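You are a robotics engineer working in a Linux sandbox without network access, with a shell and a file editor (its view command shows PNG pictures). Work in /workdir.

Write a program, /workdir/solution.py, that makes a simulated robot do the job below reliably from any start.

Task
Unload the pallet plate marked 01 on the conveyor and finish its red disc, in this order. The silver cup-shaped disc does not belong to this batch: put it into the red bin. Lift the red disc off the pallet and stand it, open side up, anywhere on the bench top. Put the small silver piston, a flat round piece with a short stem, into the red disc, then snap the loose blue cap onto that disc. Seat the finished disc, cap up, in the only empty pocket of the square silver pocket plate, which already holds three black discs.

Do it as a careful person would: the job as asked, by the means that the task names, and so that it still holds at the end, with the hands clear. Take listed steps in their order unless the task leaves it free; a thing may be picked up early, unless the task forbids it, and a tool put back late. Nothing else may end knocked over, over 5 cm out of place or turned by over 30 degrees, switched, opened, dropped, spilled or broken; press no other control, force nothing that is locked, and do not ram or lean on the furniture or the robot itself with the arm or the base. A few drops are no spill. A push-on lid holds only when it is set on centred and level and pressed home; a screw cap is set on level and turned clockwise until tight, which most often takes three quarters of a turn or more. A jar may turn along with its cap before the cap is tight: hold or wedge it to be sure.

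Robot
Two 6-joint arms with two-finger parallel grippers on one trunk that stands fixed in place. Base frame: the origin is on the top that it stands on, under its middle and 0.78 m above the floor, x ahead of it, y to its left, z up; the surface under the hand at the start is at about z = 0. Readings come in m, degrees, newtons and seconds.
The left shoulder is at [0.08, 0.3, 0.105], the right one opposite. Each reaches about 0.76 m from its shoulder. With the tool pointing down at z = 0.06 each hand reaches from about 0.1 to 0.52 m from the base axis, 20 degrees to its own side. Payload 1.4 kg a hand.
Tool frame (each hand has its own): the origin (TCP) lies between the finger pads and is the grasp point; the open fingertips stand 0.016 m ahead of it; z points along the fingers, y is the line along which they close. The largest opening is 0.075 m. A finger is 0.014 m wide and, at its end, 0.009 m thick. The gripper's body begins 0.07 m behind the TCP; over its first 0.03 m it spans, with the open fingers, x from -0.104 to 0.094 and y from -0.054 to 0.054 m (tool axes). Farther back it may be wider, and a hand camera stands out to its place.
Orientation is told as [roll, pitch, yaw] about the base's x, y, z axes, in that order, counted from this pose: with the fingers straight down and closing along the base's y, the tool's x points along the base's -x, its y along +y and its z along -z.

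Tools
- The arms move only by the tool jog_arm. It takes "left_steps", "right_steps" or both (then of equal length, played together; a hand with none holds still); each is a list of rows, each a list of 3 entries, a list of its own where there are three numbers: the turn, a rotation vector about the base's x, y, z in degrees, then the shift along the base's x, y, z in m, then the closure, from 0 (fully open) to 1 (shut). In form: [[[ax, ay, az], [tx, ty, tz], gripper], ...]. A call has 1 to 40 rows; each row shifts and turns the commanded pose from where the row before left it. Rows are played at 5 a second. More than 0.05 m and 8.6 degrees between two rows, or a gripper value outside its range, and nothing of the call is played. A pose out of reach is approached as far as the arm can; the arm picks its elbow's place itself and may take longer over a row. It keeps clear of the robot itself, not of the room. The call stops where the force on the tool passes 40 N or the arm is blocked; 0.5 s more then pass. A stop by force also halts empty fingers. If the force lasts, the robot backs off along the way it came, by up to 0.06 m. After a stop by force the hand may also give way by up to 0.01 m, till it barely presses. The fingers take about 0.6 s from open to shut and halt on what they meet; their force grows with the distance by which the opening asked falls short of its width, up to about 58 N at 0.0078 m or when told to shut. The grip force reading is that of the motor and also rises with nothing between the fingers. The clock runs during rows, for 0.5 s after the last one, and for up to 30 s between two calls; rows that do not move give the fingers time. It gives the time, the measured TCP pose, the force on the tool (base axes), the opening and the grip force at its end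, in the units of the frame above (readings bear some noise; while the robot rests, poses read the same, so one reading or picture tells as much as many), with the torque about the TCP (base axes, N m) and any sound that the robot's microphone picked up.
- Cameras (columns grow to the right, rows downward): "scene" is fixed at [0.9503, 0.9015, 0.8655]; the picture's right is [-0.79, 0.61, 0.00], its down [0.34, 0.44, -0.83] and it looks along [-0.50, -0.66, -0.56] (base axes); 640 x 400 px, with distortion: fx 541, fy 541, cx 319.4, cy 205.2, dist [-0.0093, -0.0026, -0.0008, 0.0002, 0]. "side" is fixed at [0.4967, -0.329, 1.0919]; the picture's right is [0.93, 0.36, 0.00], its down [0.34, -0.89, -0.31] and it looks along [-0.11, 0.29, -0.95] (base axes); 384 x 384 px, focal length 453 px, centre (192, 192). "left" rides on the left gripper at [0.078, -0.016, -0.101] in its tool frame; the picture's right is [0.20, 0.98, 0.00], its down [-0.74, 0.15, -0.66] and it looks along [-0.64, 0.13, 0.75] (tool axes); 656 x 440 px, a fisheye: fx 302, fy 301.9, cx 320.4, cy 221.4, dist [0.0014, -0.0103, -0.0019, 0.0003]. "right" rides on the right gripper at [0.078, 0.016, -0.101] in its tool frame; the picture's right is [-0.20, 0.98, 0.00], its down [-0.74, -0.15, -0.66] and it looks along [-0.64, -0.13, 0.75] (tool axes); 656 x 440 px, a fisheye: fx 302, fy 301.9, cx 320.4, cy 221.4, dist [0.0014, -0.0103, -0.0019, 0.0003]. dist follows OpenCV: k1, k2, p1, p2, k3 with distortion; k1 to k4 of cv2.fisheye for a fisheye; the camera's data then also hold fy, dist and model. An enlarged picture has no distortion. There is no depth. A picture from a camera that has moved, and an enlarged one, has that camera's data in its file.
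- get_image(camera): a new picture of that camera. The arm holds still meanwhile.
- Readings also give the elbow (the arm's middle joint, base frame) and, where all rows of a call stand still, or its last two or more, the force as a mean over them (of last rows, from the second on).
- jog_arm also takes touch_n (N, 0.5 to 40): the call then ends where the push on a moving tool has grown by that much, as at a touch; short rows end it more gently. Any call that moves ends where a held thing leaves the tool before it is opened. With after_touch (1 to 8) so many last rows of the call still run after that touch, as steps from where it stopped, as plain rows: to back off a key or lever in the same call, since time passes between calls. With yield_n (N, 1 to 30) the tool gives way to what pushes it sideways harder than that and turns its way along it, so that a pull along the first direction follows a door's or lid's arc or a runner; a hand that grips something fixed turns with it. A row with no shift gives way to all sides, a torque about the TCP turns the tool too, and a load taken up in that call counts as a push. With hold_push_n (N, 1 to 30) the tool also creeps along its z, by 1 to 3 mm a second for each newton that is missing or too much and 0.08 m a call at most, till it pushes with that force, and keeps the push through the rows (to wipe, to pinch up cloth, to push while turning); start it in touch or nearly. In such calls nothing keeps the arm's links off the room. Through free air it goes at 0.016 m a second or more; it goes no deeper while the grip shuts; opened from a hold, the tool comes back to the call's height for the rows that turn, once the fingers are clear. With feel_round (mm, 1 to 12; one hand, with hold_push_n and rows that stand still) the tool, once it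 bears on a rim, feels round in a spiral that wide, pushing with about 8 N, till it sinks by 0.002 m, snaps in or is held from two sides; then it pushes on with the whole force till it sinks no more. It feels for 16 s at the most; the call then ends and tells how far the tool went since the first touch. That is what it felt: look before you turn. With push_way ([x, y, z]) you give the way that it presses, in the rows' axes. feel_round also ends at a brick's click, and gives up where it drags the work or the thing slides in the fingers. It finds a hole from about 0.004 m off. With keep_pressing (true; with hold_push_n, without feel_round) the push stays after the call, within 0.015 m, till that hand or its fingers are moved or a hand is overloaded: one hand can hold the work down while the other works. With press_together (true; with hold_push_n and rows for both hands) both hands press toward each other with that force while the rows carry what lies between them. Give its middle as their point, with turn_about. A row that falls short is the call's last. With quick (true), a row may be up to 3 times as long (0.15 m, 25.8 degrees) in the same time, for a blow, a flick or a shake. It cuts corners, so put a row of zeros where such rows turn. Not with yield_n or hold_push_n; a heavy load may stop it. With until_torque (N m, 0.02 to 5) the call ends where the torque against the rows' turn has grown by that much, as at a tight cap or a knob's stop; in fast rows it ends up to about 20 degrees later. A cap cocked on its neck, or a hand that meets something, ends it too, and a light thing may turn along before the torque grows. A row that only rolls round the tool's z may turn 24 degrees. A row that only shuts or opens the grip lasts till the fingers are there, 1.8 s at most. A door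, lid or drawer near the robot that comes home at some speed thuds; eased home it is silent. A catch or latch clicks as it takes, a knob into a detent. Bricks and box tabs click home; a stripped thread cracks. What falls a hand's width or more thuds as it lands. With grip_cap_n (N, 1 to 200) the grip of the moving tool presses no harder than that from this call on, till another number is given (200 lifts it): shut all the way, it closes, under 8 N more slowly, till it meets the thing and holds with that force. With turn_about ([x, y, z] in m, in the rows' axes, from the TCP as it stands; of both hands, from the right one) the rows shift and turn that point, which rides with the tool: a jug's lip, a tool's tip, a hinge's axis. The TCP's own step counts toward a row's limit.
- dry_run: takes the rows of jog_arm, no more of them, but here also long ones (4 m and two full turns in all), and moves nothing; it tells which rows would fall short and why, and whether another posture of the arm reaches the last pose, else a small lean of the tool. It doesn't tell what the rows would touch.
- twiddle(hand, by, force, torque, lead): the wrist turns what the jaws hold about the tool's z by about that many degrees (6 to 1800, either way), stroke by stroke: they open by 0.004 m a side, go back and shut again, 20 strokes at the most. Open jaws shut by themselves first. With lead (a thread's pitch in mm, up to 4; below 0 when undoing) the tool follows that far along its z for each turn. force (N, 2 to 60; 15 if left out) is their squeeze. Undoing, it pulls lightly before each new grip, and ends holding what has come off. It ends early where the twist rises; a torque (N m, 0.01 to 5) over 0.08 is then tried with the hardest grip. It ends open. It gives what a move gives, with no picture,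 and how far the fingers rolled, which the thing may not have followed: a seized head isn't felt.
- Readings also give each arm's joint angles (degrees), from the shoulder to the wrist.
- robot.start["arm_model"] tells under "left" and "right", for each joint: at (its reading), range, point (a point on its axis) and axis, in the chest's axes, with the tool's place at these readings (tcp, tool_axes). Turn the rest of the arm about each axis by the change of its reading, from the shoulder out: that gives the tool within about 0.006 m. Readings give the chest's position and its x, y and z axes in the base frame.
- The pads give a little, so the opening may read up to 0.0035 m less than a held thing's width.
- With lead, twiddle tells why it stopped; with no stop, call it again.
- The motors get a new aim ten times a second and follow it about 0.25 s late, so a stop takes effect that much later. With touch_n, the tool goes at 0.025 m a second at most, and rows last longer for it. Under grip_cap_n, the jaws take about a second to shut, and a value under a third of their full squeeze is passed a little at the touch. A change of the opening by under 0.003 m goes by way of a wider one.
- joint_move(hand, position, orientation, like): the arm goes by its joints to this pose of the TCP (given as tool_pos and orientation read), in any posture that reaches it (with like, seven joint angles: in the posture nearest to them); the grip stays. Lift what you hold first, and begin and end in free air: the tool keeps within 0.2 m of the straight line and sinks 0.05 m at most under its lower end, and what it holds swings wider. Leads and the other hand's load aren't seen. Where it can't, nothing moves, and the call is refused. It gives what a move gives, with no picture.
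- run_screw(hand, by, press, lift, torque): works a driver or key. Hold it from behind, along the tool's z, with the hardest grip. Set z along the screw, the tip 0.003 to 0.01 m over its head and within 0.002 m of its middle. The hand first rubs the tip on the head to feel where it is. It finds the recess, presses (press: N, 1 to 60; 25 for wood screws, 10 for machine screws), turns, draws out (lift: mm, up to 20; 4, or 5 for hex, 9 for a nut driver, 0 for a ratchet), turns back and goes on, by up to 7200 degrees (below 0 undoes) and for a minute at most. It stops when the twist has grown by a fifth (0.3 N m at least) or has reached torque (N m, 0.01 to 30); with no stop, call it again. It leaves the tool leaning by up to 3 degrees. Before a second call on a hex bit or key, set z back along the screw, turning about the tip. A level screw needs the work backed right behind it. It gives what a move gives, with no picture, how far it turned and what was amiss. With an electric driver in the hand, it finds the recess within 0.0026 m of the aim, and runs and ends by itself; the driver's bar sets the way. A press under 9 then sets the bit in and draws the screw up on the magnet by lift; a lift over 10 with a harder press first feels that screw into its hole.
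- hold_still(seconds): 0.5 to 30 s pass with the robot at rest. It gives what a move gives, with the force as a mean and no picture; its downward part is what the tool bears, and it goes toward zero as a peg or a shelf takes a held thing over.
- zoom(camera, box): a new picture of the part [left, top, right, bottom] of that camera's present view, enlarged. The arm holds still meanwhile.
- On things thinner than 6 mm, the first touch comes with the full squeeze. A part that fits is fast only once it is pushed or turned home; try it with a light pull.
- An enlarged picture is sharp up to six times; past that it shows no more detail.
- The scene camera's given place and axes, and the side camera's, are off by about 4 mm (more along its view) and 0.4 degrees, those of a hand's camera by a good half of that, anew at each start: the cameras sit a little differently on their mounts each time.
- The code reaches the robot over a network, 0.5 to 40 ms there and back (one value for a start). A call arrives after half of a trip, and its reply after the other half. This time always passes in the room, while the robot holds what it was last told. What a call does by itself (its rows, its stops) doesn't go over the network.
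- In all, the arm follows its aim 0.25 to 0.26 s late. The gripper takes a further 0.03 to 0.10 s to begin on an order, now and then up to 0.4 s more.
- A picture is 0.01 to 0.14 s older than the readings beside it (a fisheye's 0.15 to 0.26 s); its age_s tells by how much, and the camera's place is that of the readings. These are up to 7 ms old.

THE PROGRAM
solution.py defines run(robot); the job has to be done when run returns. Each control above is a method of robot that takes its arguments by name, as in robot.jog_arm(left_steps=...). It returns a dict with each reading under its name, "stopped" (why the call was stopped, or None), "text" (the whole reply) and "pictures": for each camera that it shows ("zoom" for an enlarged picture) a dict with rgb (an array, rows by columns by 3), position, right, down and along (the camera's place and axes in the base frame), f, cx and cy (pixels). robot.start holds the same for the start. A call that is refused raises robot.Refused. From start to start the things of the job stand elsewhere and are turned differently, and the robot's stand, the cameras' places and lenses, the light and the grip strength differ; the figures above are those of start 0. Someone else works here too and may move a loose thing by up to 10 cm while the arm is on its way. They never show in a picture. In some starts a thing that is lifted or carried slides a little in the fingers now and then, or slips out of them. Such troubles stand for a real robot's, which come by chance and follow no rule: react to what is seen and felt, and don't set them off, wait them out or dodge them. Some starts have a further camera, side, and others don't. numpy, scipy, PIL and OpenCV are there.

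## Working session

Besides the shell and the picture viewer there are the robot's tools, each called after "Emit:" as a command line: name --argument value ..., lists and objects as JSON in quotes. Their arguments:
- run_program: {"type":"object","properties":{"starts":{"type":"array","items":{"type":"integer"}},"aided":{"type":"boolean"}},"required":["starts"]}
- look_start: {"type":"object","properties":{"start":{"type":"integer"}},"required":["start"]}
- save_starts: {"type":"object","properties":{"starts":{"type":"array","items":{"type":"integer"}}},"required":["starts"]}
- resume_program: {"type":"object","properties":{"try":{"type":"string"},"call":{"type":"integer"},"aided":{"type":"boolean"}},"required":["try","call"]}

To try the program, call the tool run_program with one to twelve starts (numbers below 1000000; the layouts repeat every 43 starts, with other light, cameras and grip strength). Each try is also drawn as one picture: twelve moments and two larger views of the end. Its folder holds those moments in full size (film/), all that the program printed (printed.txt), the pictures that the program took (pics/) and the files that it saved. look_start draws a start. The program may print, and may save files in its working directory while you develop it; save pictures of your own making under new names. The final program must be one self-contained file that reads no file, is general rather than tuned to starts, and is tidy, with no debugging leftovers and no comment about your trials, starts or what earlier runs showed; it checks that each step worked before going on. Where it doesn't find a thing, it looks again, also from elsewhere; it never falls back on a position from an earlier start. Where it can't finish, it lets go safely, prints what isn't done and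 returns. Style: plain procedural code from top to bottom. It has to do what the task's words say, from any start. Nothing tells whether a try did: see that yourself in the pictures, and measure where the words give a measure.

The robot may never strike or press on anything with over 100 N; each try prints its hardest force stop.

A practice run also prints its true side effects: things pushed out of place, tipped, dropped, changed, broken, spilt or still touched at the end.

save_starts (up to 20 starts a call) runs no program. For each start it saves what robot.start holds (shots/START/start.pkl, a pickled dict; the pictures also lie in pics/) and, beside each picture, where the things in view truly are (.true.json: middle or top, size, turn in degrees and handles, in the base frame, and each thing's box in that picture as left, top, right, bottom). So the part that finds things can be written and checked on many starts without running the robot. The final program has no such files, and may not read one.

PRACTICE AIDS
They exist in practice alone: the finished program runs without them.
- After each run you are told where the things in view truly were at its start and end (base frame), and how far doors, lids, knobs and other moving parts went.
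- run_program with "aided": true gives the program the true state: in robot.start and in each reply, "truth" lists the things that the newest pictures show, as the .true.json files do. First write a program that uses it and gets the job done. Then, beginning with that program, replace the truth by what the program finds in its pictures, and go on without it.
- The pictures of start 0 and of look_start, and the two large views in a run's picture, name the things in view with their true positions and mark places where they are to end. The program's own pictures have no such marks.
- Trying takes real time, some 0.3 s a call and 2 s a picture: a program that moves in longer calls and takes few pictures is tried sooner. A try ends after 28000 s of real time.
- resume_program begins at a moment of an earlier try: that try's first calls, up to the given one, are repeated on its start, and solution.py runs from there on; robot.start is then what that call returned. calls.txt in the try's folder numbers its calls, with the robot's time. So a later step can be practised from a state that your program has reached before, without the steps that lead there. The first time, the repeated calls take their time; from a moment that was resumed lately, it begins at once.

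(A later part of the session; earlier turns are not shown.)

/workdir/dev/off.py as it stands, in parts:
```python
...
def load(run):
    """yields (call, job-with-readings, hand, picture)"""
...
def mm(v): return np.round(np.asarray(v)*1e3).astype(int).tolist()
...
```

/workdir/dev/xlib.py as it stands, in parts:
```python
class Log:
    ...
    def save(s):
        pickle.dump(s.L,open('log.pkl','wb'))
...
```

Emit:
run_program --starts '[89,117,82,64,59,44,79,80]' --aided true

```text
start 89: the program ran to its end; ended at 614 s after 389 calls; force stops 0; side effects: none; picture: runs/039_start89/film.png
truly, at the start (base frame, m): disc middle [0.564, -0.165, 0.161], turned 0.0 degrees; rejects bin middle [0.567, -0.34, 0.025], turned 0.0 degrees; disc middle [0.564, -0.039, 0.161], turned 0.0 degrees; work bench top [0.225, 0.25, 0.0], turned 0.0 degrees; piston middle [0.414, 0.201, 0.008], turned 81.0 degrees; silver plate second pocket top [0.544, -0.027, 0.008], turned 0.0 degrees; conveyor start button middle [0.432, 0.288, 0.06], slid to -0.0 (shut 0.0, open 0.004); belt speed dial middle [0.441, 0.335, 0.064], turned to 0.0 degrees (shut -45.0, open 45.0); conveyor stop button middle [0.432, 0.249, 0.06], slid to -0.0 (shut 0.0, open 0.004); emergency stop middle [0.49, 0.249, 0.081], slid to 0.0 (shut 0.0, open 0.008); destination switch middle [0.443, 0.403, 0.064], turned to -45.0 degrees (shut -45.0, open 45.0); cap middle [0.447, -0.22, 0.004], turned 0.0 degrees; disc tray middle [0.265, 0.4, 0.008], turned 0.0 degrees; pallet gate middle [0.471, 0.5, 0.135], slid to 0.0 (shut 0.0, open 0.024); disc middle [0.544, -0.093, 0.019], turned 0.0 degrees; pallet plate middle [0.595, -0.102, 0.13], turned 0.0 degrees
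truly, at the end (base frame, m): disc middle [0.561, -0.352, 0.016], turned -20.0 degrees; rejects bin middle [0.567, -0.342, 0.025], turned -1.0 degrees; disc middle [0.546, -0.027, 0.021], turned -29.0 degrees; work bench top [0.225, 0.25, 0.0], turned 0.0 degrees; piston middle [0.545, -0.027, 0.021], turned 4.0 degrees; silver plate second pocket top [0.544, -0.027, 0.008], turned 0.0 degrees; disc tray middle [0.265, 0.4, 0.008], turned 0.0 degrees; destination switch middle [0.443, 0.403, 0.064], turned to -45.0 degrees (shut -45.0, open 45.0); pallet gate middle [0.471, 0.5, 0.135], slid to 0.0 (shut 0.0, open 0.024); measure button middle [0.336, 0.61, 0.027], slid to -0.0 (shut 0.0, open 0.004); belt speed dial middle [0.441, 0.335, 0.064], turned to 0.0 degrees (shut -45.0, open 45.0); conveyor start button middle [0.432, 0.288, 0.06], slid to -0.0 (shut 0.0, open 0.004); main switch middle [0.496, 0.403, 0.064], turned to 90.0 degrees (shut 0.0, open 90.0); conveyor stop button middle [0.432, 0.249, 0.06], slid to -0.0 (shut 0.0, open 0.004); emergency stop middle [0.49, 0.249, 0.081], slid to 0.0 (shut 0.0, open 0.008); press lever middle [0.435, 0.755, 0.32], turned to -0.0 degrees (shut 0.0, open 90.0)
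truly, parts that move: conveyor start button slides from 0 (shut) to 4 (open) mm: -0 at the start, -0 to -0 on the way, -0 at the end; belt speed dial turns from -45 (shut) to 45 (open) degrees: 0 at the start, 0 to 0 on the way, 0 at the end; conveyor stop button slides from 0 (shut) to 4 (open) mm: -0 at the start, -0 to -0 on the way, -0 at the end; emergency stop slides from 0 (shut) to 8 (open) mm: 0 at the start, 0 to 0 on the way, 0 at the end; destination switch turns from -45 (shut) to 45 (open) degrees: -45 at the start, -45 to -45 on the way, -45 at the end; pallet gate slides from 0 (shut) to 24 (open) mm: 0 at the start, 0 to 0 on the way, 0 at the end; main switch turns from 0 (shut) to 90 (open) degrees: 90 at the start, 90 to 90 on the way, 90 at the end; measure button slides from 0 (shut) to 4 (open) mm: -0 at the start, -0 to -0 on the way, -0 at the end

start 117: the program ran to its end; ended at 366 s after 267 calls; force stops 0; side effects: none; picture: runs/039_start117/film.png
truly, at the start (base frame, m): disc middle [0.564, -0.065, 0.161], turned 0.0 degrees; rejects bin middle [0.359, -0.246, 0.025], turned 118.0 degrees; disc middle [0.564, 0.061, 0.161], turned 0.0 degrees; work bench top [0.225, 0.35, 0.0], turned 0.0 degrees; piston middle [0.392, 0.299, 0.008], turned -96.0 degrees; silver plate second pocket top [0.347, 0.205, 0.008], turned 0.0 degrees; conveyor stop button middle [0.432, 0.349, 0.06], slid to -0.0 (shut 0.0, open 0.004); emergency stop middle [0.49, 0.349, 0.081], slid to 0.0 (shut 0.0, open 0.008); conveyor start button middle [0.432, 0.388, 0.06], slid to -0.0 (shut 0.0, open 0.004); cap middle [0.413, 0.205, 0.031], turned 0.0 degrees; disc middle [0.413, 0.205, 0.019], turned 0.0 degrees; belt speed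 dial middle [0.441, 0.435, 0.064], turned to 0.0 degrees (shut -45.0, open 45.0); pocket plate middle [0.38, 0.172, 0.008], turned 0.0 degrees; disc middle [0.413, 0.139, 0.019], turned 0.0 degrees; disc middle [0.347, 0.139, 0.019], turned 0.0 degrees; destination switch middle [0.443, 0.503, 0.064], turned to -45.0 degrees (shut -45.0, open 45.0)
truly, at the end (base frame, m): disc middle [0.345, -0.247, 0.016], turned -15.0 degrees; rejects bin middle [0.359, -0.246, 0.025], turned 118.0 degrees; disc middle [0.346, 0.205, 0.021], turned 116.0 degrees; work bench top [0.225, 0.35, 0.0], turned 0.0 degrees; piston middle [0.346, 0.205, 0.021], turned -31.0 degrees; silver plate second pocket top [0.347, 0.205, 0.008], turned 0.0 degrees; disc tray middle [0.265, 0.5, 0.008], turned 0.0 degrees; conveyor start button middle [0.432, 0.388, 0.06], slid to -0.0 (shut 0.0, open 0.004); belt speed dial middle [0.441, 0.435, 0.064], turned to 0.0 degrees (shut -45.0, open 45.0); conveyor stop button middle [0.432, 0.349, 0.06], slid to -0.0 (shut 0.0, open 0.004); destination switch middle [0.443, 0.503, 0.064], turned to -45.0 degrees (shut -45.0, open 45.0); emergency stop middle [0.49, 0.349, 0.081], slid to 0.0 (shut 0.0, open 0.008); pallet gate middle [0.471, 0.6, 0.135], slid to 0.0 (shut 0.0, open 0.024); cap middle [0.346, 0.205, 0.033], turned 39.0 degrees; main switch middle [0.496, 0.503, 0.064], turned to 90.0 degrees (shut 0.0, open 90.0); cap middle [0.413, 0.205, 0.031], turned 0.0 degrees
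truly, parts that move: conveyor stop button slides from 0 (shut) to 4 (open) mm: -0 at the start, -0 to -0 on the way, -0 at the end; emergency stop slides from 0 (shut) to 8 (open) mm: 0 at the start, 0 to 0 on the way, 0 at the end; conveyor start button slides from 0 (shut) to 4 (open) mm: -0 at the start, -0 to -0 on the way, -0 at the end; belt speed dial turns from -45 (shut) to 45 (open) degrees: 0 at the start, 0 to 0 on the way, 0 at the end; destination switch turns from -45 (shut) to 45 (open) degrees: -45 at the start, -45 to -45 on the way, -45 at the end; pallet gate slides from 0 (shut) to 24 (open) mm: 0 at the start, 0 to 0 on the way, 0 at the end; main switch turns from 0 (shut) to 90 (open) degrees: 90 at the start, 90 to 90 on the way, 90 at the end; measure button slides from 0 (shut) to 4 (open) mm: -0 at the start, -0 to -0 on the way, -0 at the end

start 82: the program ran to its end; ended at 331 s after 291 calls; force stops 0; side effects: none; picture: runs/039_start82/film.png
truly, at the start (base frame, m): disc middle [0.564, -0.015, 0.161], turned 0.0 degrees; rejects bin middle [0.39, -0.117, 0.025], turned 22.0 degrees; disc middle [0.564, 0.111, 0.161], turned 0.0 degrees; work bench top [0.225, 0.4, 0.0], turned 0.0 degrees; piston middle [0.131, 0.204, 0.008], turned -79.0 degrees; silver plate second pocket top [0.31, 0.123, 0.008], turned 0.0 degrees; conveyor stop button middle [0.432, 0.399, 0.06], slid to -0.0 (shut 0.0, open 0.004); emergency stop middle [0.49, 0.399, 0.081], slid to 0.0 (shut 0.0, open 0.008); conveyor start button middle [0.432, 0.438, 0.06], slid to -0.0 (shut 0.0, open 0.004); cap middle [0.376, 0.123, 0.031], turned 0.0 degrees; belt speed dial middle [0.441, 0.485, 0.064], turned to 0.0 degrees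 (shut -45.0, open 45.0); disc middle [0.376, 0.123, 0.019], turned 0.0 degrees; parts scale middle [0.588, -0.35, 0.009], turned 0.0 degrees; pocket plate middle [0.343, 0.09, 0.008], turned 0.0 degrees; destination switch middle [0.443, 0.553, 0.064], turned to -45.0 degrees (shut -45.0, open 45.0); disc middle [0.376, 0.057, 0.019], turned 0.0 degrees
truly, at the end (base frame, m): disc middle [0.383, -0.125, 0.016], turned 0.0 degrees; rejects bin middle [0.389, -0.115, 0.025], turned 22.0 degrees; disc middle [0.309, 0.123, 0.021], turned -19.0 degrees; work bench top [0.225, 0.4, 0.0], turned 0.0 degrees; piston middle [0.309, 0.122, 0.021], turned -109.0 degrees; silver plate second pocket top [0.31, 0.123, 0.008], turned 0.0 degrees; disc tray middle [0.265, 0.55, 0.008], turned 0.0 degrees; conveyor start button middle [0.432, 0.438, 0.06], slid to -0.0 (shut 0.0, open 0.004); conveyor stop button middle [0.432, 0.399, 0.06], slid to -0.0 (shut 0.0, open 0.004); belt speed dial middle [0.441, 0.485, 0.064], turned to 0.0 degrees (shut -45.0, open 45.0); destination switch middle [0.443, 0.553, 0.064], turned to -45.0 degrees (shut -45.0, open 45.0); emergency stop middle [0.49, 0.399, 0.081], slid to 0.0 (shut 0.0, open 0.008); main switch middle [0.496, 0.553, 0.064], turned to 90.0 degrees (shut 0.0, open 90.0); pallet gate middle [0.471, 0.65, 0.135], slid to 0.0 (shut 0.0, open 0.024); cap middle [0.309, 0.123, 0.033], turned 32.0 degrees; measure button middle [0.336, 0.76, 0.027], slid to -0.0 (shut 0.0, open 0.004)
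truly, parts that move: conveyor stop button slides from 0 (shut) to 4 (open) mm: -0 at the start, -0 to -0 on the way, -0 at the end; emergency stop slides from 0 (shut) to 8 (open) mm: 0 at the start, 0 to 0 on the way, 0 at the end; conveyor start button slides from 0 (shut) to 4 (open) mm: -0 at the start, -0 to -0 on the way, -0 at the end; belt speed dial turns from -45 (shut) to 45 (open) degrees: 0 at the start, 0 to 0 on the way, 0 at the end; destination switch turns from -45 (shut) to 45 (open) degrees: -45 at the start, -45 to -45 on the way, -45 at the end; parts scale tare button slides from 0 (shut) to 2 (open) mm: -0 at the start, -0 to -0 on the way, -0 at the end; main switch turns from 0 (shut) to 90 (open) degrees: 90 at the start, 90 to 90 on the way, 90 at the end; pallet gate slides from 0 (shut) to 24 (open) mm: 0 at the start, 0 to 0 on the way, 0 at the end

start 64: the program ran to its end; ended at 369 s after 268 calls; force stops 0; side effects: none; picture: runs/039_start64/film.png
truly, at the start (base frame, m): disc middle [0.564, -0.165, 0.161], turned 0.0 degrees; rejects bin middle [0.418, -0.306, 0.025], turned 29.0 degrees; disc middle [0.564, -0.039, 0.161], turned 0.0 degrees; work bench top [0.225, 0.25, 0.0], turned 0.0 degrees; piston middle [0.175, 0.226, 0.008], turned -51.0 degrees; silver plate second pocket top [0.347, 0.049, 0.008], turned 0.0 degrees; conveyor start button middle [0.432, 0.288, 0.06], slid to -0.0 (shut 0.0, open 0.004); belt speed dial middle [0.441, 0.335, 0.064], turned to 0.0 degrees (shut -45.0, open 45.0); conveyor stop button middle [0.432, 0.249, 0.06], slid to -0.0 (shut 0.0, open 0.004); emergency stop middle [0.49, 0.249, 0.081], slid to 0.0 (shut 0.0, open 0.008); destination switch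 middle [0.443, 0.403, 0.064], turned to -45.0 degrees (shut -45.0, open 45.0); main switch middle [0.496, 0.403, 0.064], turned to 90.0 degrees (shut 0.0, open 90.0); disc tray middle [0.265, 0.4, 0.008], turned 0.0 degrees; pallet gate middle [0.471, 0.5, 0.135], slid to 0.0 (shut 0.0, open 0.024); cap middle [0.25, -0.144, 0.004], turned 0.0 degrees; cap middle [0.413, 0.049, 0.031], turned 0.0 degrees
truly, at the end (base frame, m): disc middle [0.408, -0.305, 0.016], turned -13.0 degrees; rejects bin middle [0.418, -0.306, 0.025], turned 29.0 degrees; disc middle [0.348, 0.048, 0.021], turned -7.0 degrees; work bench top [0.225, 0.25, 0.0], turned 0.0 degrees; piston middle [0.349, 0.048, 0.021], turned -97.0 degrees; silver plate second pocket top [0.347, 0.049, 0.008], turned 0.0 degrees; disc tray middle [0.265, 0.4, 0.008], turned 0.0 degrees; destination switch middle [0.443, 0.403, 0.064], turned to -45.0 degrees (shut -45.0, open 45.0); conveyor start button middle [0.432, 0.288, 0.06], slid to -0.0 (shut 0.0, open 0.004); main switch middle [0.496, 0.403, 0.064], turned to 90.0 degrees (shut 0.0, open 90.0); conveyor stop button middle [0.432, 0.249, 0.06], slid to -0.0 (shut 0.0, open 0.004); emergency stop middle [0.49, 0.249, 0.081], slid to 0.0 (shut 0.0, open 0.008); parts scale middle [0.588, -0.5, 0.009], turned 0.0 degrees; cap middle [0.348, 0.048, 0.033], turned -75.0 degrees; disc middle [0.347, -0.017, 0.019], turned 0.0 degrees
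truly, parts that move: conveyor start button slides from 0 (shut) to 4 (open) mm: -0 at the start, -0 to -0 on the way, -0 at the end; belt speed dial turns from -45 (shut) to 45 (open) degrees: 0 at the start, 0 to 0 on the way, 0 at the end; conveyor stop button slides from 0 (shut) to 4 (open) mm: -0 at the start, -0 to -0 on the way, -0 at the end; emergency stop slides from 0 (shut) to 8 (open) mm: 0 at the start, 0 to 0 on the way, 0 at the end; destination switch turns from -45 (shut) to 45 (open) degrees: -45 at the start, -45 to -45 on the way, -45 at the end; main switch turns from 0 (shut) to 90 (open) degrees: 90 at the start, 90 to 90 on the way, 90 at the end; pallet gate slides from 0 (shut) to 24 (open) mm: 0 at the start, 0 to 0 on the way, 0 at the end; measure button slides from 0 (shut) to 4 (open) mm: -0 at the start, -0 to -0 on the way, -0 at the end

start 59: the program ran to its end; ended at 290 s after 204 calls; force stops 0; side effects: none; picture: runs/039_start59/film.png
truly, at the start (base frame, m): disc middle [0.564, -0.065, 0.161], turned 0.0 degrees; rejects bin middle [0.371, -0.28, 0.025], turned 89.0 degrees; disc middle [0.564, 0.061, 0.161], turned 0.0 degrees; work bench top [0.225, 0.35, 0.0], turned 0.0 degrees; piston middle [0.33, 0.368, 0.008], turned -139.0 degrees; silver plate second pocket top [0.347, 0.171, 0.008], turned 0.0 degrees; conveyor stop button middle [0.432, 0.349, 0.06], slid to -0.0 (shut 0.0, open 0.004); emergency stop middle [0.49, 0.349, 0.081], slid to 0.0 (shut 0.0, open 0.008); conveyor start button middle [0.432, 0.388, 0.06], slid to -0.0 (shut 0.0, open 0.004); belt speed dial middle [0.441, 0.435, 0.064], turned to 0.0 degrees (shut -45.0, open 45.0); cap middle [0.413, 0.171,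 0.031], turned 0.0 degrees; disc middle [0.413, 0.171, 0.019], turned 0.0 degrees; pocket plate middle [0.38, 0.138, 0.008], turned 0.0 degrees; destination switch middle [0.443, 0.503, 0.064], turned to -45.0 degrees (shut -45.0, open 45.0); disc middle [0.413, 0.105, 0.019], turned 0.0 degrees; disc middle [0.347, 0.105, 0.019], turned 0.0 degrees
truly, at the end (base frame, m): disc middle [0.36, -0.278, 0.016], turned -34.0 degrees; rejects bin middle [0.371, -0.28, 0.025], turned 89.0 degrees; disc middle [0.346, 0.172, 0.021], turned 89.0 degrees; work bench top [0.225, 0.35, 0.0], turned 0.0 degrees; piston middle [0.345, 0.172, 0.021], turned -130.0 degrees; silver plate second pocket top [0.347, 0.171, 0.008], turned 0.0 degrees; disc tray middle [0.265, 0.5, 0.008], turned 0.0 degrees; belt speed dial middle [0.441, 0.435, 0.064], turned to 0.0 degrees (shut -45.0, open 45.0); conveyor start button middle [0.432, 0.388, 0.06], slid to -0.0 (shut 0.0, open 0.004); conveyor stop button middle [0.432, 0.349, 0.06], slid to -0.0 (shut 0.0, open 0.004); destination switch middle [0.443, 0.503, 0.064], turned to -45.0 degrees (shut -45.0, open 45.0); emergency stop middle [0.49, 0.349, 0.081], slid to 0.0 (shut 0.0, open 0.008); pallet gate middle [0.471, 0.6, 0.135], slid to 0.0 (shut 0.0, open 0.024); main switch middle [0.496, 0.503, 0.064], turned to 90.0 degrees (shut 0.0, open 90.0); cap middle [0.346, 0.172, 0.033], turned 63.0 degrees; cap middle [0.413, 0.171, 0.031], turned 0.0 degrees
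truly, parts that move: conveyor stop button slides from 0 (shut) to 4 (open) mm: -0 at the start, -0 to -0 on the way, -0 at the end; emergency stop slides from 0 (shut) to 8 (open) mm: 0 at the start, 0 to 0 on the way, 0 at the end; conveyor start button slides from 0 (shut) to 4 (open) mm: -0 at the start, -0 to -0 on the way, -0 at the end; belt speed dial turns from -45 (shut) to 45 (open) degrees: 0 at the start, 0 to 0 on the way, 0 at the end; destination switch turns from -45 (shut) to 45 (open) degrees: -45 at the start, -45 to -45 on the way, -45 at the end; pallet gate slides from 0 (shut) to 24 (open) mm: 0 at the start, 0 to 0 on the way, 0 at the end; main switch turns from 0 (shut) to 90 (open) degrees: 90 at the start, 90 to 90 on the way, 90 at the end; measure button slides from 0 (shut) to 4 (open) mm: -0 at the start, -0 to -0 on the way, -0 at the end

start 44: the program ran to its end; ended at 339 s after 237 calls; force stops 0; side effects: none; picture: runs/039_start44/film.png
truly, at the start (base frame, m): disc middle [0.564, -0.015, 0.161], turned 0.0 degrees; rejects bin middle [0.479, -0.17, 0.025], turned 171.0 degrees; disc middle [0.564, 0.111, 0.161], turned 0.0 degrees; work bench top [0.225, 0.4, 0.0], turned 0.0 degrees; piston middle [0.404, 0.262, 0.008], turned -87.0 degrees; silver plate second pocket top [0.53, 0.123, 0.008], turned 0.0 degrees; conveyor stop button middle [0.432, 0.399, 0.06], slid to -0.0 (shut 0.0, open 0.004); emergency stop middle [0.49, 0.399, 0.081], slid to 0.0 (shut 0.0, open 0.008); conveyor start button middle [0.432, 0.438, 0.06], slid to -0.0 (shut 0.0, open 0.004); belt speed dial middle [0.441, 0.485, 0.064], turned to 0.0 degrees (shut -45.0, open 45.0); parts scale middle [0.588,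 -0.35, 0.009], turned 0.0 degrees; cap middle [0.433, -0.07, 0.004], turned 0.0 degrees; destination switch middle [0.443, 0.553, 0.064], turned to -45.0 degrees (shut -45.0, open 45.0); main switch middle [0.496, 0.553, 0.064], turned to 90.0 degrees (shut 0.0, open 90.0); cap middle [0.596, 0.123, 0.031], turned 0.0 degrees; parts scale tare button middle [0.64, -0.412, 0.019], slid to -0.0 (shut 0.0, open 0.002)
truly, at the end (base frame, m): disc middle [0.465, -0.169, 0.016], turned -22.0 degrees; rejects bin middle [0.479, -0.17, 0.025], turned 171.0 degrees; disc middle [0.527, 0.124, 0.021], turned -5.0 degrees; work bench top [0.225, 0.4, 0.0], turned 0.0 degrees; piston middle [0.527, 0.124, 0.021], turned -101.0 degrees; silver plate second pocket top [0.529, 0.124, 0.008], turned 0.0 degrees; disc tray middle [0.265, 0.55, 0.008], turned 0.0 degrees; conveyor start button middle [0.432, 0.438, 0.06], slid to -0.0 (shut 0.0, open 0.004); conveyor stop button middle [0.432, 0.399, 0.06], slid to -0.0 (shut 0.0, open 0.004); belt speed dial middle [0.441, 0.485, 0.064], turned to 0.0 degrees (shut -45.0, open 45.0); destination switch middle [0.443, 0.553, 0.064], turned to -45.0 degrees (shut -45.0, open 45.0); emergency stop middle [0.49, 0.399, 0.081], slid to 0.0 (shut 0.0, open 0.008); main switch middle [0.496, 0.553, 0.064], turned to 90.0 degrees (shut 0.0, open 90.0); pallet gate middle [0.471, 0.65, 0.135], slid to 0.0 (shut 0.0, open 0.024); parts scale middle [0.588, -0.35, 0.009], turned 0.0 degrees
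truly, parts that move: conveyor stop button slides from 0 (shut) to 4 (open) mm: -0 at the start, -0 to -0 on the way, -0 at the end; emergency stop slides from 0 (shut) to 8 (open) mm: 0 at the start, 0 to 0 on the way, 0 at the end; conveyor start button slides from 0 (shut) to 4 (open) mm: -0 at the start, -0 to -0 on the way, -0 at the end; belt speed dial turns from -45 (shut) to 45 (open) degrees: 0 at the start, 0 to 0 on the way, 0 at the end; destination switch turns from -45 (shut) to 45 (open) degrees: -45 at the start, -45 to -45 on the way, -45 at the end; main switch turns from 0 (shut) to 90 (open) degrees: 90 at the start, 90 to 90 on the way, 90 at the end; parts scale tare button slides from 0 (shut) to 2 (open) mm: -0 at the start, -0 to -0 on the way, -0 at the end; pallet gate slides from 0 (shut) to 24 (open) mm: 0 at the start, 0 to 0 on the way, 0 at the end

start 79: the program ran to its end; ended at 325 s after 217 calls; force stops 0; side effects: none; picture: runs/039_start79/film.png
truly, at the start (base frame, m): disc middle [0.564, -0.065, 0.161], turned 0.0 degrees; rejects bin middle [0.547, -0.24, 0.025], turned 0.0 degrees; disc middle [0.564, 0.061, 0.161], turned 0.0 degrees; work bench top [0.225, 0.35, 0.0], turned 0.0 degrees; piston middle [0.458, 0.097, 0.008], turned -166.0 degrees; silver plate second pocket top [0.524, 0.073, 0.008], turned 0.0 degrees; conveyor stop button middle [0.432, 0.349, 0.06], slid to -0.0 (shut 0.0, open 0.004); emergency stop middle [0.49, 0.349, 0.081], slid to 0.0 (shut 0.0, open 0.008); conveyor start button middle [0.432, 0.388, 0.06], slid to -0.0 (shut 0.0, open 0.004); belt speed dial middle [0.441, 0.435, 0.064], turned to 0.0 degrees (shut -45.0, open 45.0); destination switch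 middle [0.443, 0.503, 0.064], turned to -45.0 degrees (shut -45.0, open 45.0); cap middle [0.427, -0.12, 0.004], turned 0.0 degrees; main switch middle [0.496, 0.503, 0.064], turned to 90.0 degrees (shut 0.0, open 90.0); parts scale middle [0.588, -0.4, 0.009], turned 0.0 degrees; disc tray middle [0.265, 0.5, 0.008], turned 0.0 degrees; cap middle [0.59, 0.073, 0.031], turned 0.0 degrees
truly, at the end (base frame, m): disc middle [0.535, -0.241, 0.016], turned -34.0 degrees; rejects bin middle [0.547, -0.24, 0.025], turned 0.0 degrees; disc middle [0.524, 0.073, 0.021], turned 60.0 degrees; work bench top [0.225, 0.35, 0.0], turned 0.0 degrees; piston middle [0.524, 0.072, 0.021], turned -62.0 degrees; silver plate second pocket top [0.524, 0.073, 0.008], turned 0.0 degrees; disc tray middle [0.265, 0.5, 0.008], turned 0.0 degrees; belt speed dial middle [0.441, 0.435, 0.064], turned to 0.0 degrees (shut -45.0, open 45.0); conveyor start button middle [0.432, 0.388, 0.06], slid to -0.0 (shut 0.0, open 0.004); destination switch middle [0.443, 0.503, 0.064], turned to -45.0 degrees (shut -45.0, open 45.0); conveyor stop button middle [0.432, 0.349, 0.06], slid to -0.0 (shut 0.0, open 0.004); pallet gate middle [0.471, 0.6, 0.135], slid to 0.0 (shut 0.0, open 0.024); emergency stop middle [0.49, 0.349, 0.081], slid to 0.0 (shut 0.0, open 0.008); main switch middle [0.496, 0.503, 0.064], turned to 90.0 degrees (shut 0.0, open 90.0); parts scale middle [0.588, -0.4, 0.009], turned 0.0 degrees
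truly, parts that move: conveyor stop button slides from 0 (shut) to 4 (open) mm: -0 at the start, -0 to -0 on the way, -0 at the end; emergency stop slides from 0 (shut) to 8 (open) mm: 0 at the start, 0 to 0 on the way, 0 at the end; conveyor start button slides from 0 (shut) to 4 (open) mm: -0 at the start, -0 to -0 on the way, -0 at the end; belt speed dial turns from -45 (shut) to 45 (open) degrees: 0 at the start, 0 to 0 on the way, 0 at the end; destination switch turns from -45 (shut) to 45 (open) degrees: -45 at the start, -45 to -45 on the way, -45 at the end; main switch turns from 0 (shut) to 90 (open) degrees: 90 at the start, 90 to 90 on the way, 90 at the end; pallet gate slides from 0 (shut) to 24 (open) mm: 0 at the start, 0 to 0 on the way, 0 at the end; measure button slides from 0 (shut) to 4 (open) mm: -0 at the start, -0 to -0 on the way, -0 at the end

start 80: the program ran to its end; ended at 323 s after 244 calls; force stops 0; side effects: none; picture: runs/039_start80/film.png
truly, at the start (base frame, m): disc middle [0.564, -0.065, 0.161], turned 0.0 degrees; rejects bin middle [0.405, -0.324, 0.025], turned -36.0 degrees; disc middle [0.564, 0.061, 0.161], turned 0.0 degrees; work bench top [0.225, 0.35, 0.0], turned 0.0 degrees; piston middle [0.226, 0.004, 0.008], turned -123.0 degrees; silver plate second pocket top [0.347, -0.052, 0.008], turned 0.0 degrees; conveyor stop button middle [0.432, 0.349, 0.06], slid to -0.0 (shut 0.0, open 0.004); emergency stop middle [0.49, 0.349, 0.081], slid to 0.0 (shut 0.0, open 0.008); conveyor start button middle [0.432, 0.388, 0.06], slid to -0.0 (shut 0.0, open 0.004); belt speed dial middle [0.441, 0.435, 0.064], turned to 0.0 degrees (shut -45.0, open 45.0); cap middle [0.25, -0.245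, 0.004], turned 0.0 degrees; disc middle [0.413, -0.118, 0.019], turned 0.0 degrees; disc middle [0.347, -0.118, 0.019], turned 0.0 degrees; destination switch middle [0.443, 0.503, 0.064], turned to -45.0 degrees (shut -45.0, open 45.0); main switch middle [0.496, 0.503, 0.064], turned to 90.0 degrees (shut 0.0, open 90.0); pocket plate middle [0.38, -0.085, 0.008], turned 0.0 degrees
truly, at the end (base frame, m): disc middle [0.396, -0.326, 0.016], turned -13.0 degrees; rejects bin middle [0.405, -0.324, 0.025], turned -36.0 degrees; disc middle [0.346, -0.053, 0.021], turned 2.0 degrees; work bench top [0.225, 0.35, 0.0], turned 0.0 degrees; piston middle [0.346, -0.053, 0.021], turned -148.0 degrees; silver plate second pocket top [0.347, -0.052, 0.008], turned 0.0 degrees; disc tray middle [0.265, 0.5, 0.008], turned 0.0 degrees; belt speed dial middle [0.441, 0.435, 0.064], turned to 0.0 degrees (shut -45.0, open 45.0); conveyor start button middle [0.432, 0.388, 0.06], slid to -0.0 (shut 0.0, open 0.004); destination switch middle [0.443, 0.503, 0.064], turned to -45.0 degrees (shut -45.0, open 45.0); conveyor stop button middle [0.432, 0.349, 0.06], slid to -0.0 (shut 0.0, open 0.004); pallet gate middle [0.471, 0.6, 0.135], slid to 0.0 (shut 0.0, open 0.024); emergency stop middle [0.49, 0.349, 0.081], slid to 0.0 (shut 0.0, open 0.008); main switch middle [0.496, 0.503, 0.064], turned to 90.0 degrees (shut 0.0, open 90.0); measure button middle [0.336, 0.71, 0.027], slid to -0.0 (shut 0.0, open 0.004); disc middle [0.347, -0.118, 0.019], turned 0.0 degrees
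truly, parts that move: conveyor stop button slides from 0 (shut) to 4 (open) mm: -0 at the start, -0 to -0 on the way, -0 at the end; emergency stop slides from 0 (shut) to 8 (open) mm: 0 at the start, 0 to 0 on the way, 0 at the end; conveyor start button slides from 0 (shut) to 4 (open) mm: -0 at the start, -0 to -0 on the way, -0 at the end; belt speed dial turns from -45 (shut) to 45 (open) degrees: 0 at the start, 0 to 0 on the way, 0 at the end; destination switch turns from -45 (shut) to 45 (open) degrees: -45 at the start, -45 to -45 on the way, -45 at the end; main switch turns from 0 (shut) to 90 (open) degrees: 90 at the start, 90 to 90 on the way, 90 at the end; pallet gate slides from 0 (shut) to 24 (open) mm: 0 at the start, 0 to 0 on the way, 0 at the end; measure button slides from 0 (shut) to 4 (open) mm: -0 at the start, -0 to -0 on the way, -0 at the end
```

```bash
cd /workdir; python dev/sum.py 039
```

```text
039_start117 10:DISCARD 42:STAND down 67:INSERT 70:risk1.3 75:risk3.4 76:risk1.2 80:risk2.5 down tip8 176:SNAP cap2.3F pressT 228:SEAT pk[-1.4,1.1,4.1] | 267 calls 611s
039_start44 12:DISCARD 37:risk1.0 44:STAND down 70:INSERT tip8 117:SNAP 120:risk1.3 down cap5.9F pressT 199:SEAT pk[-1.1,0.2,4.0] | 237 calls 574s
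039_start59 10:DISCARD 42:STAND down 67:INSERT tip9 116:SNAP cap4.4F pressT 168:SEAT pk[-1.3,-0.1,5.5] | 204 calls 466s
039_start64 13:DISCARD 44:STAND down 70:INSERT tip8 130:SNAP cap5.8T 167:SEAT pk[3.6,3.1,4.2] 213:LOST-finished 213:SEAT pk[1.2,0.2,3.1] | 268 calls 652s
039_start79 11:DISCARD 36:risk0.8 45:STAND down 70:INSERT tip9 119:SNAP cap6.4F pressT 169:SEAT 175:risk1.3 pk[0.5,-1.6,1.0] 213:reach | 217 calls 556s
039_start80 26:reach 31:DISCARD 56:risk0.9 63:STAND down 86:INSERT 96:BUMP-piston 98:INSERT tip8 159:SNAP cap5.3F pressT 207:SEAT pk[-0.6,0.8,2.8] | 244 calls 578s
039_start82 21:DISCARD 52:STAND down 76:INSERT blk blk blk blk blk blk blk blk blk blk blk blk blk blk blk blk blk blk blk blk blk blk blk blk blk blk blk blk blk blk 133:risk2.8 blk blk down tip8 212:SNAP cap5.4T 255:SEAT pk[5.1,-3.4,-0.5] | 291 calls 566s
039_start89 11:DISCARD 41:STAND down 65:INSERT 68:risk3.5 77:risk3.3 82:risk6.5 83:risk1.9 87:risk2.5 down tip8 169:SNAP cap5.7F pressT 213:SEAT 214:risk1.6 220:risk1.5 223:risk1.1 228:risk1.1 237:risk1.0 247:BUMP-pocket down 260:SEAT 262:risk4.9 266:risk1.5 269:risk1.0 274:risk1.0 283:risk1.0 289:BUMP-pocket down 302:SEAT 304:risk6.6 308:risk1.5 311:risk1.0 316:risk1.0 326:risk1.0 333:BUMP-pocket down 346:SEAT 347:risk7.6 352:risk7.1 356:risk1.5 358:risk1.1 363:risk1.1 372:risk1.1 pk[-15.5,-0.2,24.0] | 389 calls 991s
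```

```bash
cd /workdir; sed -n '/^213 ===/,$p' runs/039_start89/out.txt | grep -v -e '->' -e 'empty' -e confirm | cut -c1-175 | sed -n '1,32p;78,125p'
```

```text
213 ===== seat_disc
214 plan right 55 [-45] 1.554 1.314 
217    fit r pocket 0.442 [505.4, -17.6, 17.7] ax [3.7, 0.4] d [-19.4, 1.7, 9.7] err [-39, 9, 10] None
218    fit r pocket 0.347 [561.3, -77.7, -3.5] ax [0.8, -1.9] d [24.8, -9.7, -11.5] err [17, -51, -11] None
219    fit r pocket 1.0 [534.2, -32.9, 8.9] ax [0.3, -0.3] d [4.2, -10.1, 5.8] err [-10, -6, 1] None
220 plan right 55 [-30] 1.463 1.223 
223 plan left 45 [0, 30] 1.079 0.071 
226    fit l finished disc 1.0 [289.1, 17.4, 0.5] ax [0.6, -0.2] d [5.2, -4.2, -4.4] err [9, -1, 1] 0
228 plan left 45 [0, 30] 1.081 0.073 
231    fit l finished disc 0.978 [288.9, 17.6, -0.1] ax [0.3, -0.1] d [-0.3, -0.1, -0.4] err [9, 0, 0] 0
234 gripped finished disc 0.038 [16.0, -0.0, 25.9]
237 plan left 45 [30] 1.008 0.828 
240    fit l pocket 1.0 [552.1, -23.4, 9.8] ax [0.2, -0.3] d [17.2, 9.8, 1.3] err [8, 4, 2] None
242    fit l held finished disc 0.842 [550.4, -25.2, 45.5] ax [-12.5, 1.1] d [-2.4, -0.1, 0.4] err [11, 4, 5] 12
242    fit l pocket 0.947 [553.6, -21.9, 8.9] ax [0.4, -0.3] d [-0.0, 1.4, 0.0] err [10, 5, 1] None
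242 line up [-5.4, -3.2, 36.9] lean 12.479
245    fit l held finished disc 0.802 [556.3, -24.9, 46.7] ax [-12.9, 1.6] d [1.1, 0.1, 0.1] err [13, 5, 6] 12
245    fit l pocket 0.926 [553.9, -20.7, 8.7] ax [0.5, -0.4] d [-0.5, 1.2, 0.1] err [10, 6, 1] None
245 line up [0.6, -4.3, 38.2] lean 13.067
247       # stopped in row 2 (left hand): the force on the tool changed by as much as was asked; the commanded pose now lies on the row's line, as far along as the tool got
247 BUMP pocket
249 spot [188.0, 0.0, 0.0]
252 spot [276.0, -4.0, 0.0]
254    fit l held finished disc 1.0 [251.6, 29.9, 75.2] ax [-0.5, 0.6] d [0.1, 0.1, -0.1] err [10, -1, 0] 0
256       # stopped in row 18 (left hand): the force on the tool changed by as much as was asked; the commanded pose now lies on the row's line, as far along as the tool got
256 set down [278.7, -9.1, 1.3]
259    fit l finished disc 0.906 [279.5, -8.9, 1.2] ax [0.0, 0.0] d [3.5, -4.9, 1.2] err [9, -1, 1] 0
260 ===== seat_disc
262 plan right 55 [-30] 4.887 4.647 
265    fit r pocket 0.968 [533.7, -33.9, 8.9] ax [0.2, -0.2] d [1.6, -0.6, 0.9] err [-10, -7, 1] None
266 plan right 55 [-30] 1.465 1.225 
269 plan left 45 [0, 30] 1.046 0.076 
358 plan right 45 [0, -30] 1.15 0.073 
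361    fit r finished disc 0.986 [262.1, -11.5, -0.7] ax [0.3, 0.4] d [4.5, 6.1, -5.7] err [-9, -3, -1] 0
363 plan right 45 [0, -30] 1.148 0.071 
366    fit r finished disc 1.0 [261.1, -11.6, 0.4] ax [-0.0, -0.1] d [-1.7, -1.0, 0.5] err [-10, -3, 0] 0
369 gripped finished disc 0.039 [16.0, -0.0, 25.0]
372 plan right 45 [-30] 1.077 0.897 
375    fit r pocket 1.0 [535.2, -32.7, 9.1] ax [-0.2, -0.1] d [0.9, -0.8, 1.1] err [-9, -6, 1] None
377    fit r held finished disc 0.814 [532.4, -32.9, 45.8] ax [-12.5, 0.5] d [-1.8, 0.7, 0.2] err [-9, -7, 6] 12
377    fit r pocket 0.916 [534.5, -33.9, 8.1] ax [0.2, -0.1] d [-1.6, -1.1, -0.4] err [-10, -7, 0] None
377 line up [-2.2, 1.0, 37.4] lean 12.512
378       # stopped in row 2 (right hand): the force on the tool changed by as much as was asked; the commanded pose now lies on the row's line, as far along as the tool got
379       # stopped in row 3 (right hand): the force on the tool changed by as much as was asked; the commanded pose now lies on the row's line, as far along as the tool got
380       # stopped in row 7 (right hand): the force on the tool changed by as much as was asked; the commanded pose now lies on the row's line, as far along as the tool got
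381       # stopped in row 8 (right hand): the force on the tool changed by as much as was asked; the commanded pose now lies on the row's line, as far along as the tool got
384 in pocket [-15.5, -0.2, 24.0]
387    fit r seated disc 0.933 [536.3, -30.7, 9.7] ax [-0.7, -0.3] d [1.7, 3.1, 1.6] err [-10, -4, 2] 0
387    seated -0.032 0.779 -0.18 0.796
388    TRUE [('disc', [0.561, -0.352, 0.016], 0), ('disc', [0.546, -0.027, 0.021], 0), ('piston', [0.545, -0.027, 0.021], 0), ('cap', [0.546, -0.027, 0.033], 0), ('cap', [0.61
389 real 991.258 cpu 104.82
```

```bash
cd /workdir; cat dev/calls.py | head -20; python dev/calls.py 039_start89 240-248 | cut -c1-220;  python dev/calls.py 039_start89 375-386 | cut -c1-220; python dev/ov.py 039_start89 242,245,377,387 4 0.6; ls runs/039_start89/film
```

```text
import sys,pickle,glob,numpy as np
L,EX=pickle.load(open(sorted(glob.glob('/workdir/runs/'+sys.argv[1]+'*'))[0]+'/log.pkl','rb'))
a,b=map(int,sys.argv[2].split('-'))
for c in range(a,b+1):
    n,k,r=L[c]
    if n!='jog_arm': print(c,n); continue
    for h in ('left','right'):
        if h+'_steps' in k:
            S=k[h+'_steps']; print(c,h[0],len(S),'by',(np.sum([s[1] for s in S],0)*1e3).round(1).tolist(),'turn %.0f'%np.linalg.norm(np.sum([s[0] for s in S],0)),'g%.1f'%(75*(1-S[-1][2])),{x:y for x,y in k.items() if 'steps' not in x and x!='turn_about'},(np.array(r[h+'_tool_pos'])*1e3).round(1).tolist(),r[h+'_orientation'],'F',r[h+'_force'],'w%.1f'%(1e3*r[h+'_gripper_width']),r[h+'_finger_force'],(r['stopped'] or '')[:18])
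240 zoom
241 l 8 by [53.9, 5.3, -36.7] turn 12 g0.0 {'touch_n': 14} [535.2, -24.3, 68.4] [0.5, -55.2, -6.2] F [-3.0, 0.4, 2.7] w38.0 23.6 
242 zoom
243 l 2 by [5.3, 3.2, -0.9] turn 0 g0.0 {'touch_n': 14} [539.6, -24.2, 69.4] [0.1, -55.6, -6.3] F [-8.1, 1.2, 1.9] w38.0 23.3 
244 l 2 by [0.6, 2.0, -1.2] turn 0 g0.0 {'touch_n': 14} [540.0, -24.1, 69.4] [0.1, -55.6, -6.5] F [-14.6, 3.8, 7.6] w38.0 23.3 
245 zoom
246 l 2 by [-0.3, 4.0, -2.0] turn 1 g0.0 {'touch_n': 14} [540.6, -24.0, 69.3] [-0.4, -55.3, -6.6] F [-10.4, -0.9, 4.7] w38.0 23.3 
247 l 2 by [-0.6, 2.5, -1.3] turn 1 g0.0 {'touch_n': 14} [539.2, -25.6, 70.7] [-0.5, -55.2, -6.8] F [-3.7, 1.6, 1.8] w38.0 23.4 stopped in row 2 (
248 l 7 by [-71.9, 8.4, 30.2] turn 0 g0.0 {} [468.6, -15.9, 97.7] [-0.1, -54.9, -7.2] F [2.1, -3.0, 0.5] w38.0 24.0 
375 zoom
376 r 7 by [38.3, 1.3, -35.3] turn 12 g0.0 {'touch_n': 14} [528.4, -22.0, 83.5] [7.0, -57.8, -6.9] F [-3.1, 0.2, 3.0] w38.6 23.2 
377 zoom
378 r 4 by [7.1, -0.9, -22.5] turn 0 g0.0 {'touch_n': 14} [530.1, -22.6, 83.1] [5.9, -58.8, -6.8] F [-5.6, -0.3, 0.4] w38.6 23.2 stopped in row 2 (
379 r 15 by [0.2, 0.2, -13.1] turn 0 g0.0 {'touch_n': 6} [529.7, -22.7, 83.2] [5.8, -58.6, -6.4] F [-6.5, -1.5, -0.1] w38.6 23.3 stopped in row 3 (
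380 r 15 by [0.6, 0.3, -13.2] turn 0 g0.0 {'touch_n': 8} [530.0, -22.7, 83.3] [6.0, -58.8, -6.6] F [-5.7, -1.5, -0.2] w38.6 22.6 stopped in row 7 (
381 r 15 by [0.3, 0.3, -13.3] turn 0 g0.0 {'touch_n': 10} [531.0, -22.4, 83.7] [6.7, -59.4, -7.5] F [-2.2, 1.8, 0.6] w38.6 22.8 stopped in row 8 (
382 r 12 by [-10.5, 0.2, -1.0] turn 0 g0.0 {} [519.8, -22.6, 79.3] [6.2, -58.0, -6.5] F [3.5, 2.1, -1.1] w38.6 23.0 
383 r 10 by [0.5, -0.0, -8.0] turn 0 g0.0 {'touch_n': 9} [519.4, -23.3, 73.3] [6.1, -57.9, -6.4] F [-0.3, 0.3, 0.8] w38.6 22.8 
384 r 5 by [-4.0, 0.1, 0.0] turn 0 g0.0 {} [515.4, -22.5, 69.7] [5.8, -57.6, -6.0] F [2.9, 2.8, -1.5] w38.6 23.6 
385 r 5 by [0.0, 0.0, 0.0] turn 0 g48.0 {} [515.5, -22.3, 70.4] [5.8, -57.6, -6.0] F [1.0, 2.1, -1.0] w47.8 0.1 
386 r 7 by [-0.6, -0.5, 35.3] turn 0 g48.0 {} [516.6, -21.2, 107.0] [6.9, -58.2, -6.9] F [0.3, 0.1, -2.0] w47.8 0.1 
4
00_0s.png
01_23s.png
02_57s.png
03_78s.png
04_102s.png
05_144s.png
06_181s.png
07_258s.png
08_325s.png
09_411s.png
10_575s.png
11_614s.png
```

View /workdir/tmp/a.png

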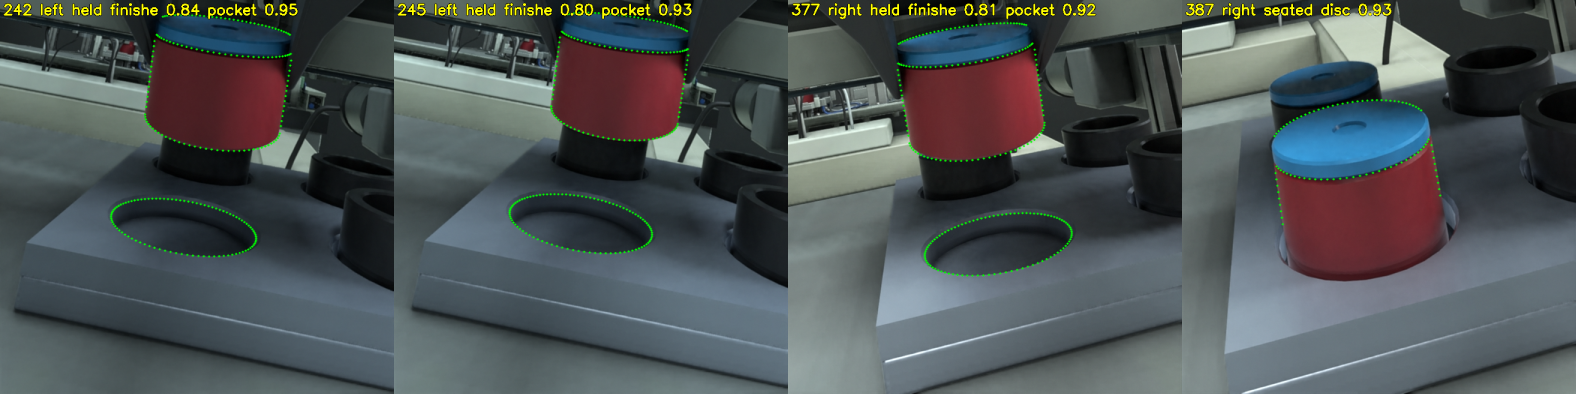

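```bash
cd /workdir; cat > dev/t15.py <<'E'
exec(open('dev/off.py').read())
L,EX=pickle.load(open('runs/039_start89/log.pkl','rb'))
for c,h,ref in ((243,'left',241),(244,'left',241),(246,'left',241),(288,'left',284),(378,'right',376),(379,'right',376),(380,'right',376),(381,'right',376)):
    r=L[c][2]; r0=L[ref][2]
    F=np.array(r[h+'_force'])-np.array(r0[h+'_force']); T=np.array(r[h+'_ft_torque'])-np.array(r0[h+'_ft_torque'])
    p=np.cross(F,T)/(F@F)
    print(c,F.round(1),T.round(2),'closest',mm(p),'height at x=+5:',mm(p+F*(0.005-p[0])/F[0]),r[h+'_joint angles'])
for f in glob.glob('shots/3/pics/*.true.json'):
    for t in json.load(open(f))['things']:
        if 'pallet' in t['name'] or 'conveyor' in t['name'] and 'button' not in t['name']: print(t)
E
python dev/t15.py; python - <<'E'
from PIL import Image
import glob
im=[Image.open(f).convert('RGB') for f in ['/workdir/runs/039_start89/film/10_575s.png']]
print(im[0].size); im[0].save('/workdir/tmp/a.png')
E
```

```text
243 [-5.1  0.8 -0.8] [ 0.06 -0.15  0.03] closest [-4, 4, 26] height at x=+5: [5, 3, 28] [40.3, 37.9, 0.0, 81.2, 10.5, 117.6, 20.9]
244 [-11.6   3.4   4.9] [-0.11 -0.82 -0.16] closest [20, -14, 58] height at x=+5: [5, -10, 65] [40.2, 37.9, 0.0, 81.1, 10.5, 117.4, 20.7]
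246 [-7.4 -1.3  2. ] [ 0.1  -0.58 -0.11] closest [22, -10, 73] height at x=+5: [5, -13, 78] [40.0, 37.9, 0.0, 81.1, 10.6, 116.6, 20.6]
(640, 400)Traceback (most recent call last):
  File "/workdir/dev/t15.py", line 5, in <module>
    F=np.array(r[h+'_force'])-np.array(r0[h+'_force']); T=np.array(r[h+'_ft_torque'])-np.array(r0[h+'_ft_torque'])
               ~^^^^^^^^^^^^
KeyError: 'left_force'
```

View /workdir/tmp/a.png

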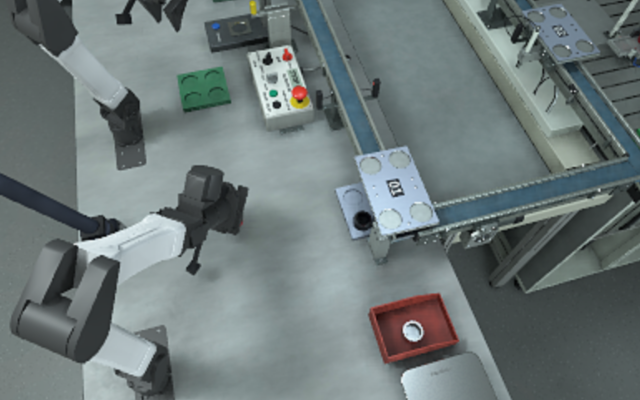

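```bash
cd /workdir; sed -i "s/(288,'left',284),//" dev/t15.py; python dev/t15.py | cut -c1-330; grep -n "pallet" runs/039_start89/out.txt | grep fit | cut -c1-170; grep -e '->' runs/039_start89/out.txt | tail -12
```

```text
243 [-5.1  0.8 -0.8] [ 0.06 -0.15  0.03] closest [-4, 4, 26] height at x=+5: [5, 3, 28] [40.3, 37.9, 0.0, 81.2, 10.5, 117.6, 20.9]
244 [-11.6   3.4   4.9] [-0.11 -0.82 -0.16] closest [20, -14, 58] height at x=+5: [5, -10, 65] [40.2, 37.9, 0.0, 81.1, 10.5, 117.4, 20.7]
246 [-7.4 -1.3  2. ] [ 0.1  -0.58 -0.11] closest [22, -10, 73] height at x=+5: [5, -13, 78] [40.0, 37.9, 0.0, 81.1, 10.6, 116.6, 20.6]
378 [-2.5 -0.5 -2.6] [ 0.16 -0.25 -0.02] closest [-48, -35, 53] height at x=+5: [5, -24, 109] [38.0, 29.1, 0.0, 94.2, 4.0, 121.8, 25.5]
379 [-3.4 -1.7 -3.1] [ 0.14 -0.21 -0.05] closest [-24, -25, 40] height at x=+5: [5, -11, 66] [38.0, 29.0, 0.0, 94.3, 4.2, 121.4, 25.3]
380 [-2.6 -1.7 -3.2] [ 0.13 -0.22 -0.07] closest [-29, -30, 40] height at x=+5: [5, -8, 82] [38.0, 29.0, 0.0, 94.4, 3.9, 121.5, 25.3]
381 [ 0.9  1.6 -2.4] [ 0.1  -0.18 -0.01] closest [-49, -25, -35] height at x=+5: [5, 71, -179] [38.1, 29.0, 0.0, 94.9, 2.7, 121.9, 25.3]
{'name': 'pallet gate', 'centre': [0.471, 0.5, 0.135], 'handles': [[0.436, 0.5, 0.154]], 'moves': 'slides', 'axis': [1.0, 0.0, 0.0], 'now': 0.0, 'shut_open': [0.0, 0.024], 'box': [93, 0, 135, 13]}
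{'name': 'pallet gate', 'centre': [0.471, 0.5, 0.135], 'handles': [[0.436, 0.5, 0.154]], 'moves': 'slides', 'axis': [1.0, 0.0, 0.0], 'now': 0.0, 'shut_open': [0.0, 0.024], 'box': [542, 199, 570, 244]}
{'name': 'pallet gate', 'centre': [0.471, 0.5, 0.135], 'handles': [[0.436, 0.5, 0.154]], 'moves': 'slides', 'axis': [1.0, 0.0, 0.0], 'now': 0.0, 'shut_open': [0.0, 0.024]}
{'name': 'pallet gate', 'centre': [0.471, 0.5, 0.135], 'handles': [[0.436, 0.5, 0.154]], 'moves': 'slides', 'axis': [1.0, 0.0, 0.0], 'now': 0.0, 'shut_open': [0.0, 0.024], 'box': [499, 275, 588, 350]}
18:10    fit l red disc on the pallet 0.852 [567.1, -48.4, 145.1] ax [-0.1, 0.7] d [-0.0, 1.6, -1.0] err [3, -9, -4] 0
23:16    fit r red disc on the pallet 0.955 [563.7, -36.8, 153.0] ax [-0.3, -1.4] d [4.9, 3.1, -3.0] err [0, 2, 4] 0
27:18    fit r silver disc on the pallet 0.91 [558.2, -164.0, 149.4] ax [0.1, -0.5] d [0.3, -0.4, 0.0] err [-6, 1, 0] 0
31:22    fit r red disc on the pallet 0.966 [563.6, -40.4, 149.4] ax [-0.2, -0.2] d [3.1, 2.8, -2.0] err [0, -1, 0] 0
34:23    fit r silver disc on the pallet 0.851 [559.9, -167.7, 149.3] ax [-0.3, -0.2] d [0.9, 0.9, 0.4] err [-4, -3, 0] 0
37:26    fit r silver disc on the pallet 0.858 [558.2, -169.3, 147.7] ax [-0.0, -0.1] d [-1.5, -1.5, -1.3] err [-6, -4, -1] 0
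47:45    fit r red disc on the pallet 0.966 [561.1, -39.0, 149.1] ax [-0.0, -0.3] d [4.1, 2.4, -2.4] err [-3, 0, 0] 0
50:48    fit r red disc on the pallet 0.989 [558.6, -40.2, 148.2] ax [0.0, -0.1] d [-2.4, -0.5, -0.7] err [-5, -1, -1] 0
314      -> [283.6, -9.9, 0.1] offset [0.0, -0.2, 0.0, 0.5, -1.7, 1.1, 0.0]
319      -> [282.7, -11.0, -0.2] offset [0.0, -0.3, 0.0, 0.5, -1.7, 1.1, 0.0]
329      -> [554.7, -22.8, 9.0] offset [0.0, -0.3, 0.0, 0.5, -1.7, 1.1, 0.0]
332      -> [555.6, -21.6, 9.0] offset [0.0, -0.3, 0.0, 0.5, -1.7, 1.1, 0.0]
345      -> [280.4, -8.3, 0.2] offset [0.0, -0.2, 0.0, 0.5, -1.7, 1.1, 0.0]
350      -> [550.1, -23.5, 10.2] offset [0.0, -0.2, 0.0, 0.5, -1.7, 1.1, 0.0]
355      -> [534.0, -34.4, 8.1] offset [0.0, -0.0, 0.0, 1.5, 1.1, 1.5, -1.9]
361      -> [262.7, -10.7, -0.0] offset [0.0, -0.1, 0.0, 1.5, 0.9, 1.5, -1.9]
366      -> [260.9, -11.9, 0.1] offset [0.0, -0.0, 0.0, 1.5, 1.0, 1.5, -2.0]
375      -> [536.1, -32.8, 8.5] offset [0.0, -0.0, 0.0, 1.5, 1.0, 1.5, -2.0]
377      -> [534.6, -33.9, 8.1] offset [0.0, -0.0, 0.0, 1.5, 1.0, 1.5, -2.0]
387      -> [535.3, -30.7, 8.1] offset [0.0, 0.1, 0.0, 1.4, 1.2, 1.2, -2.2]
```

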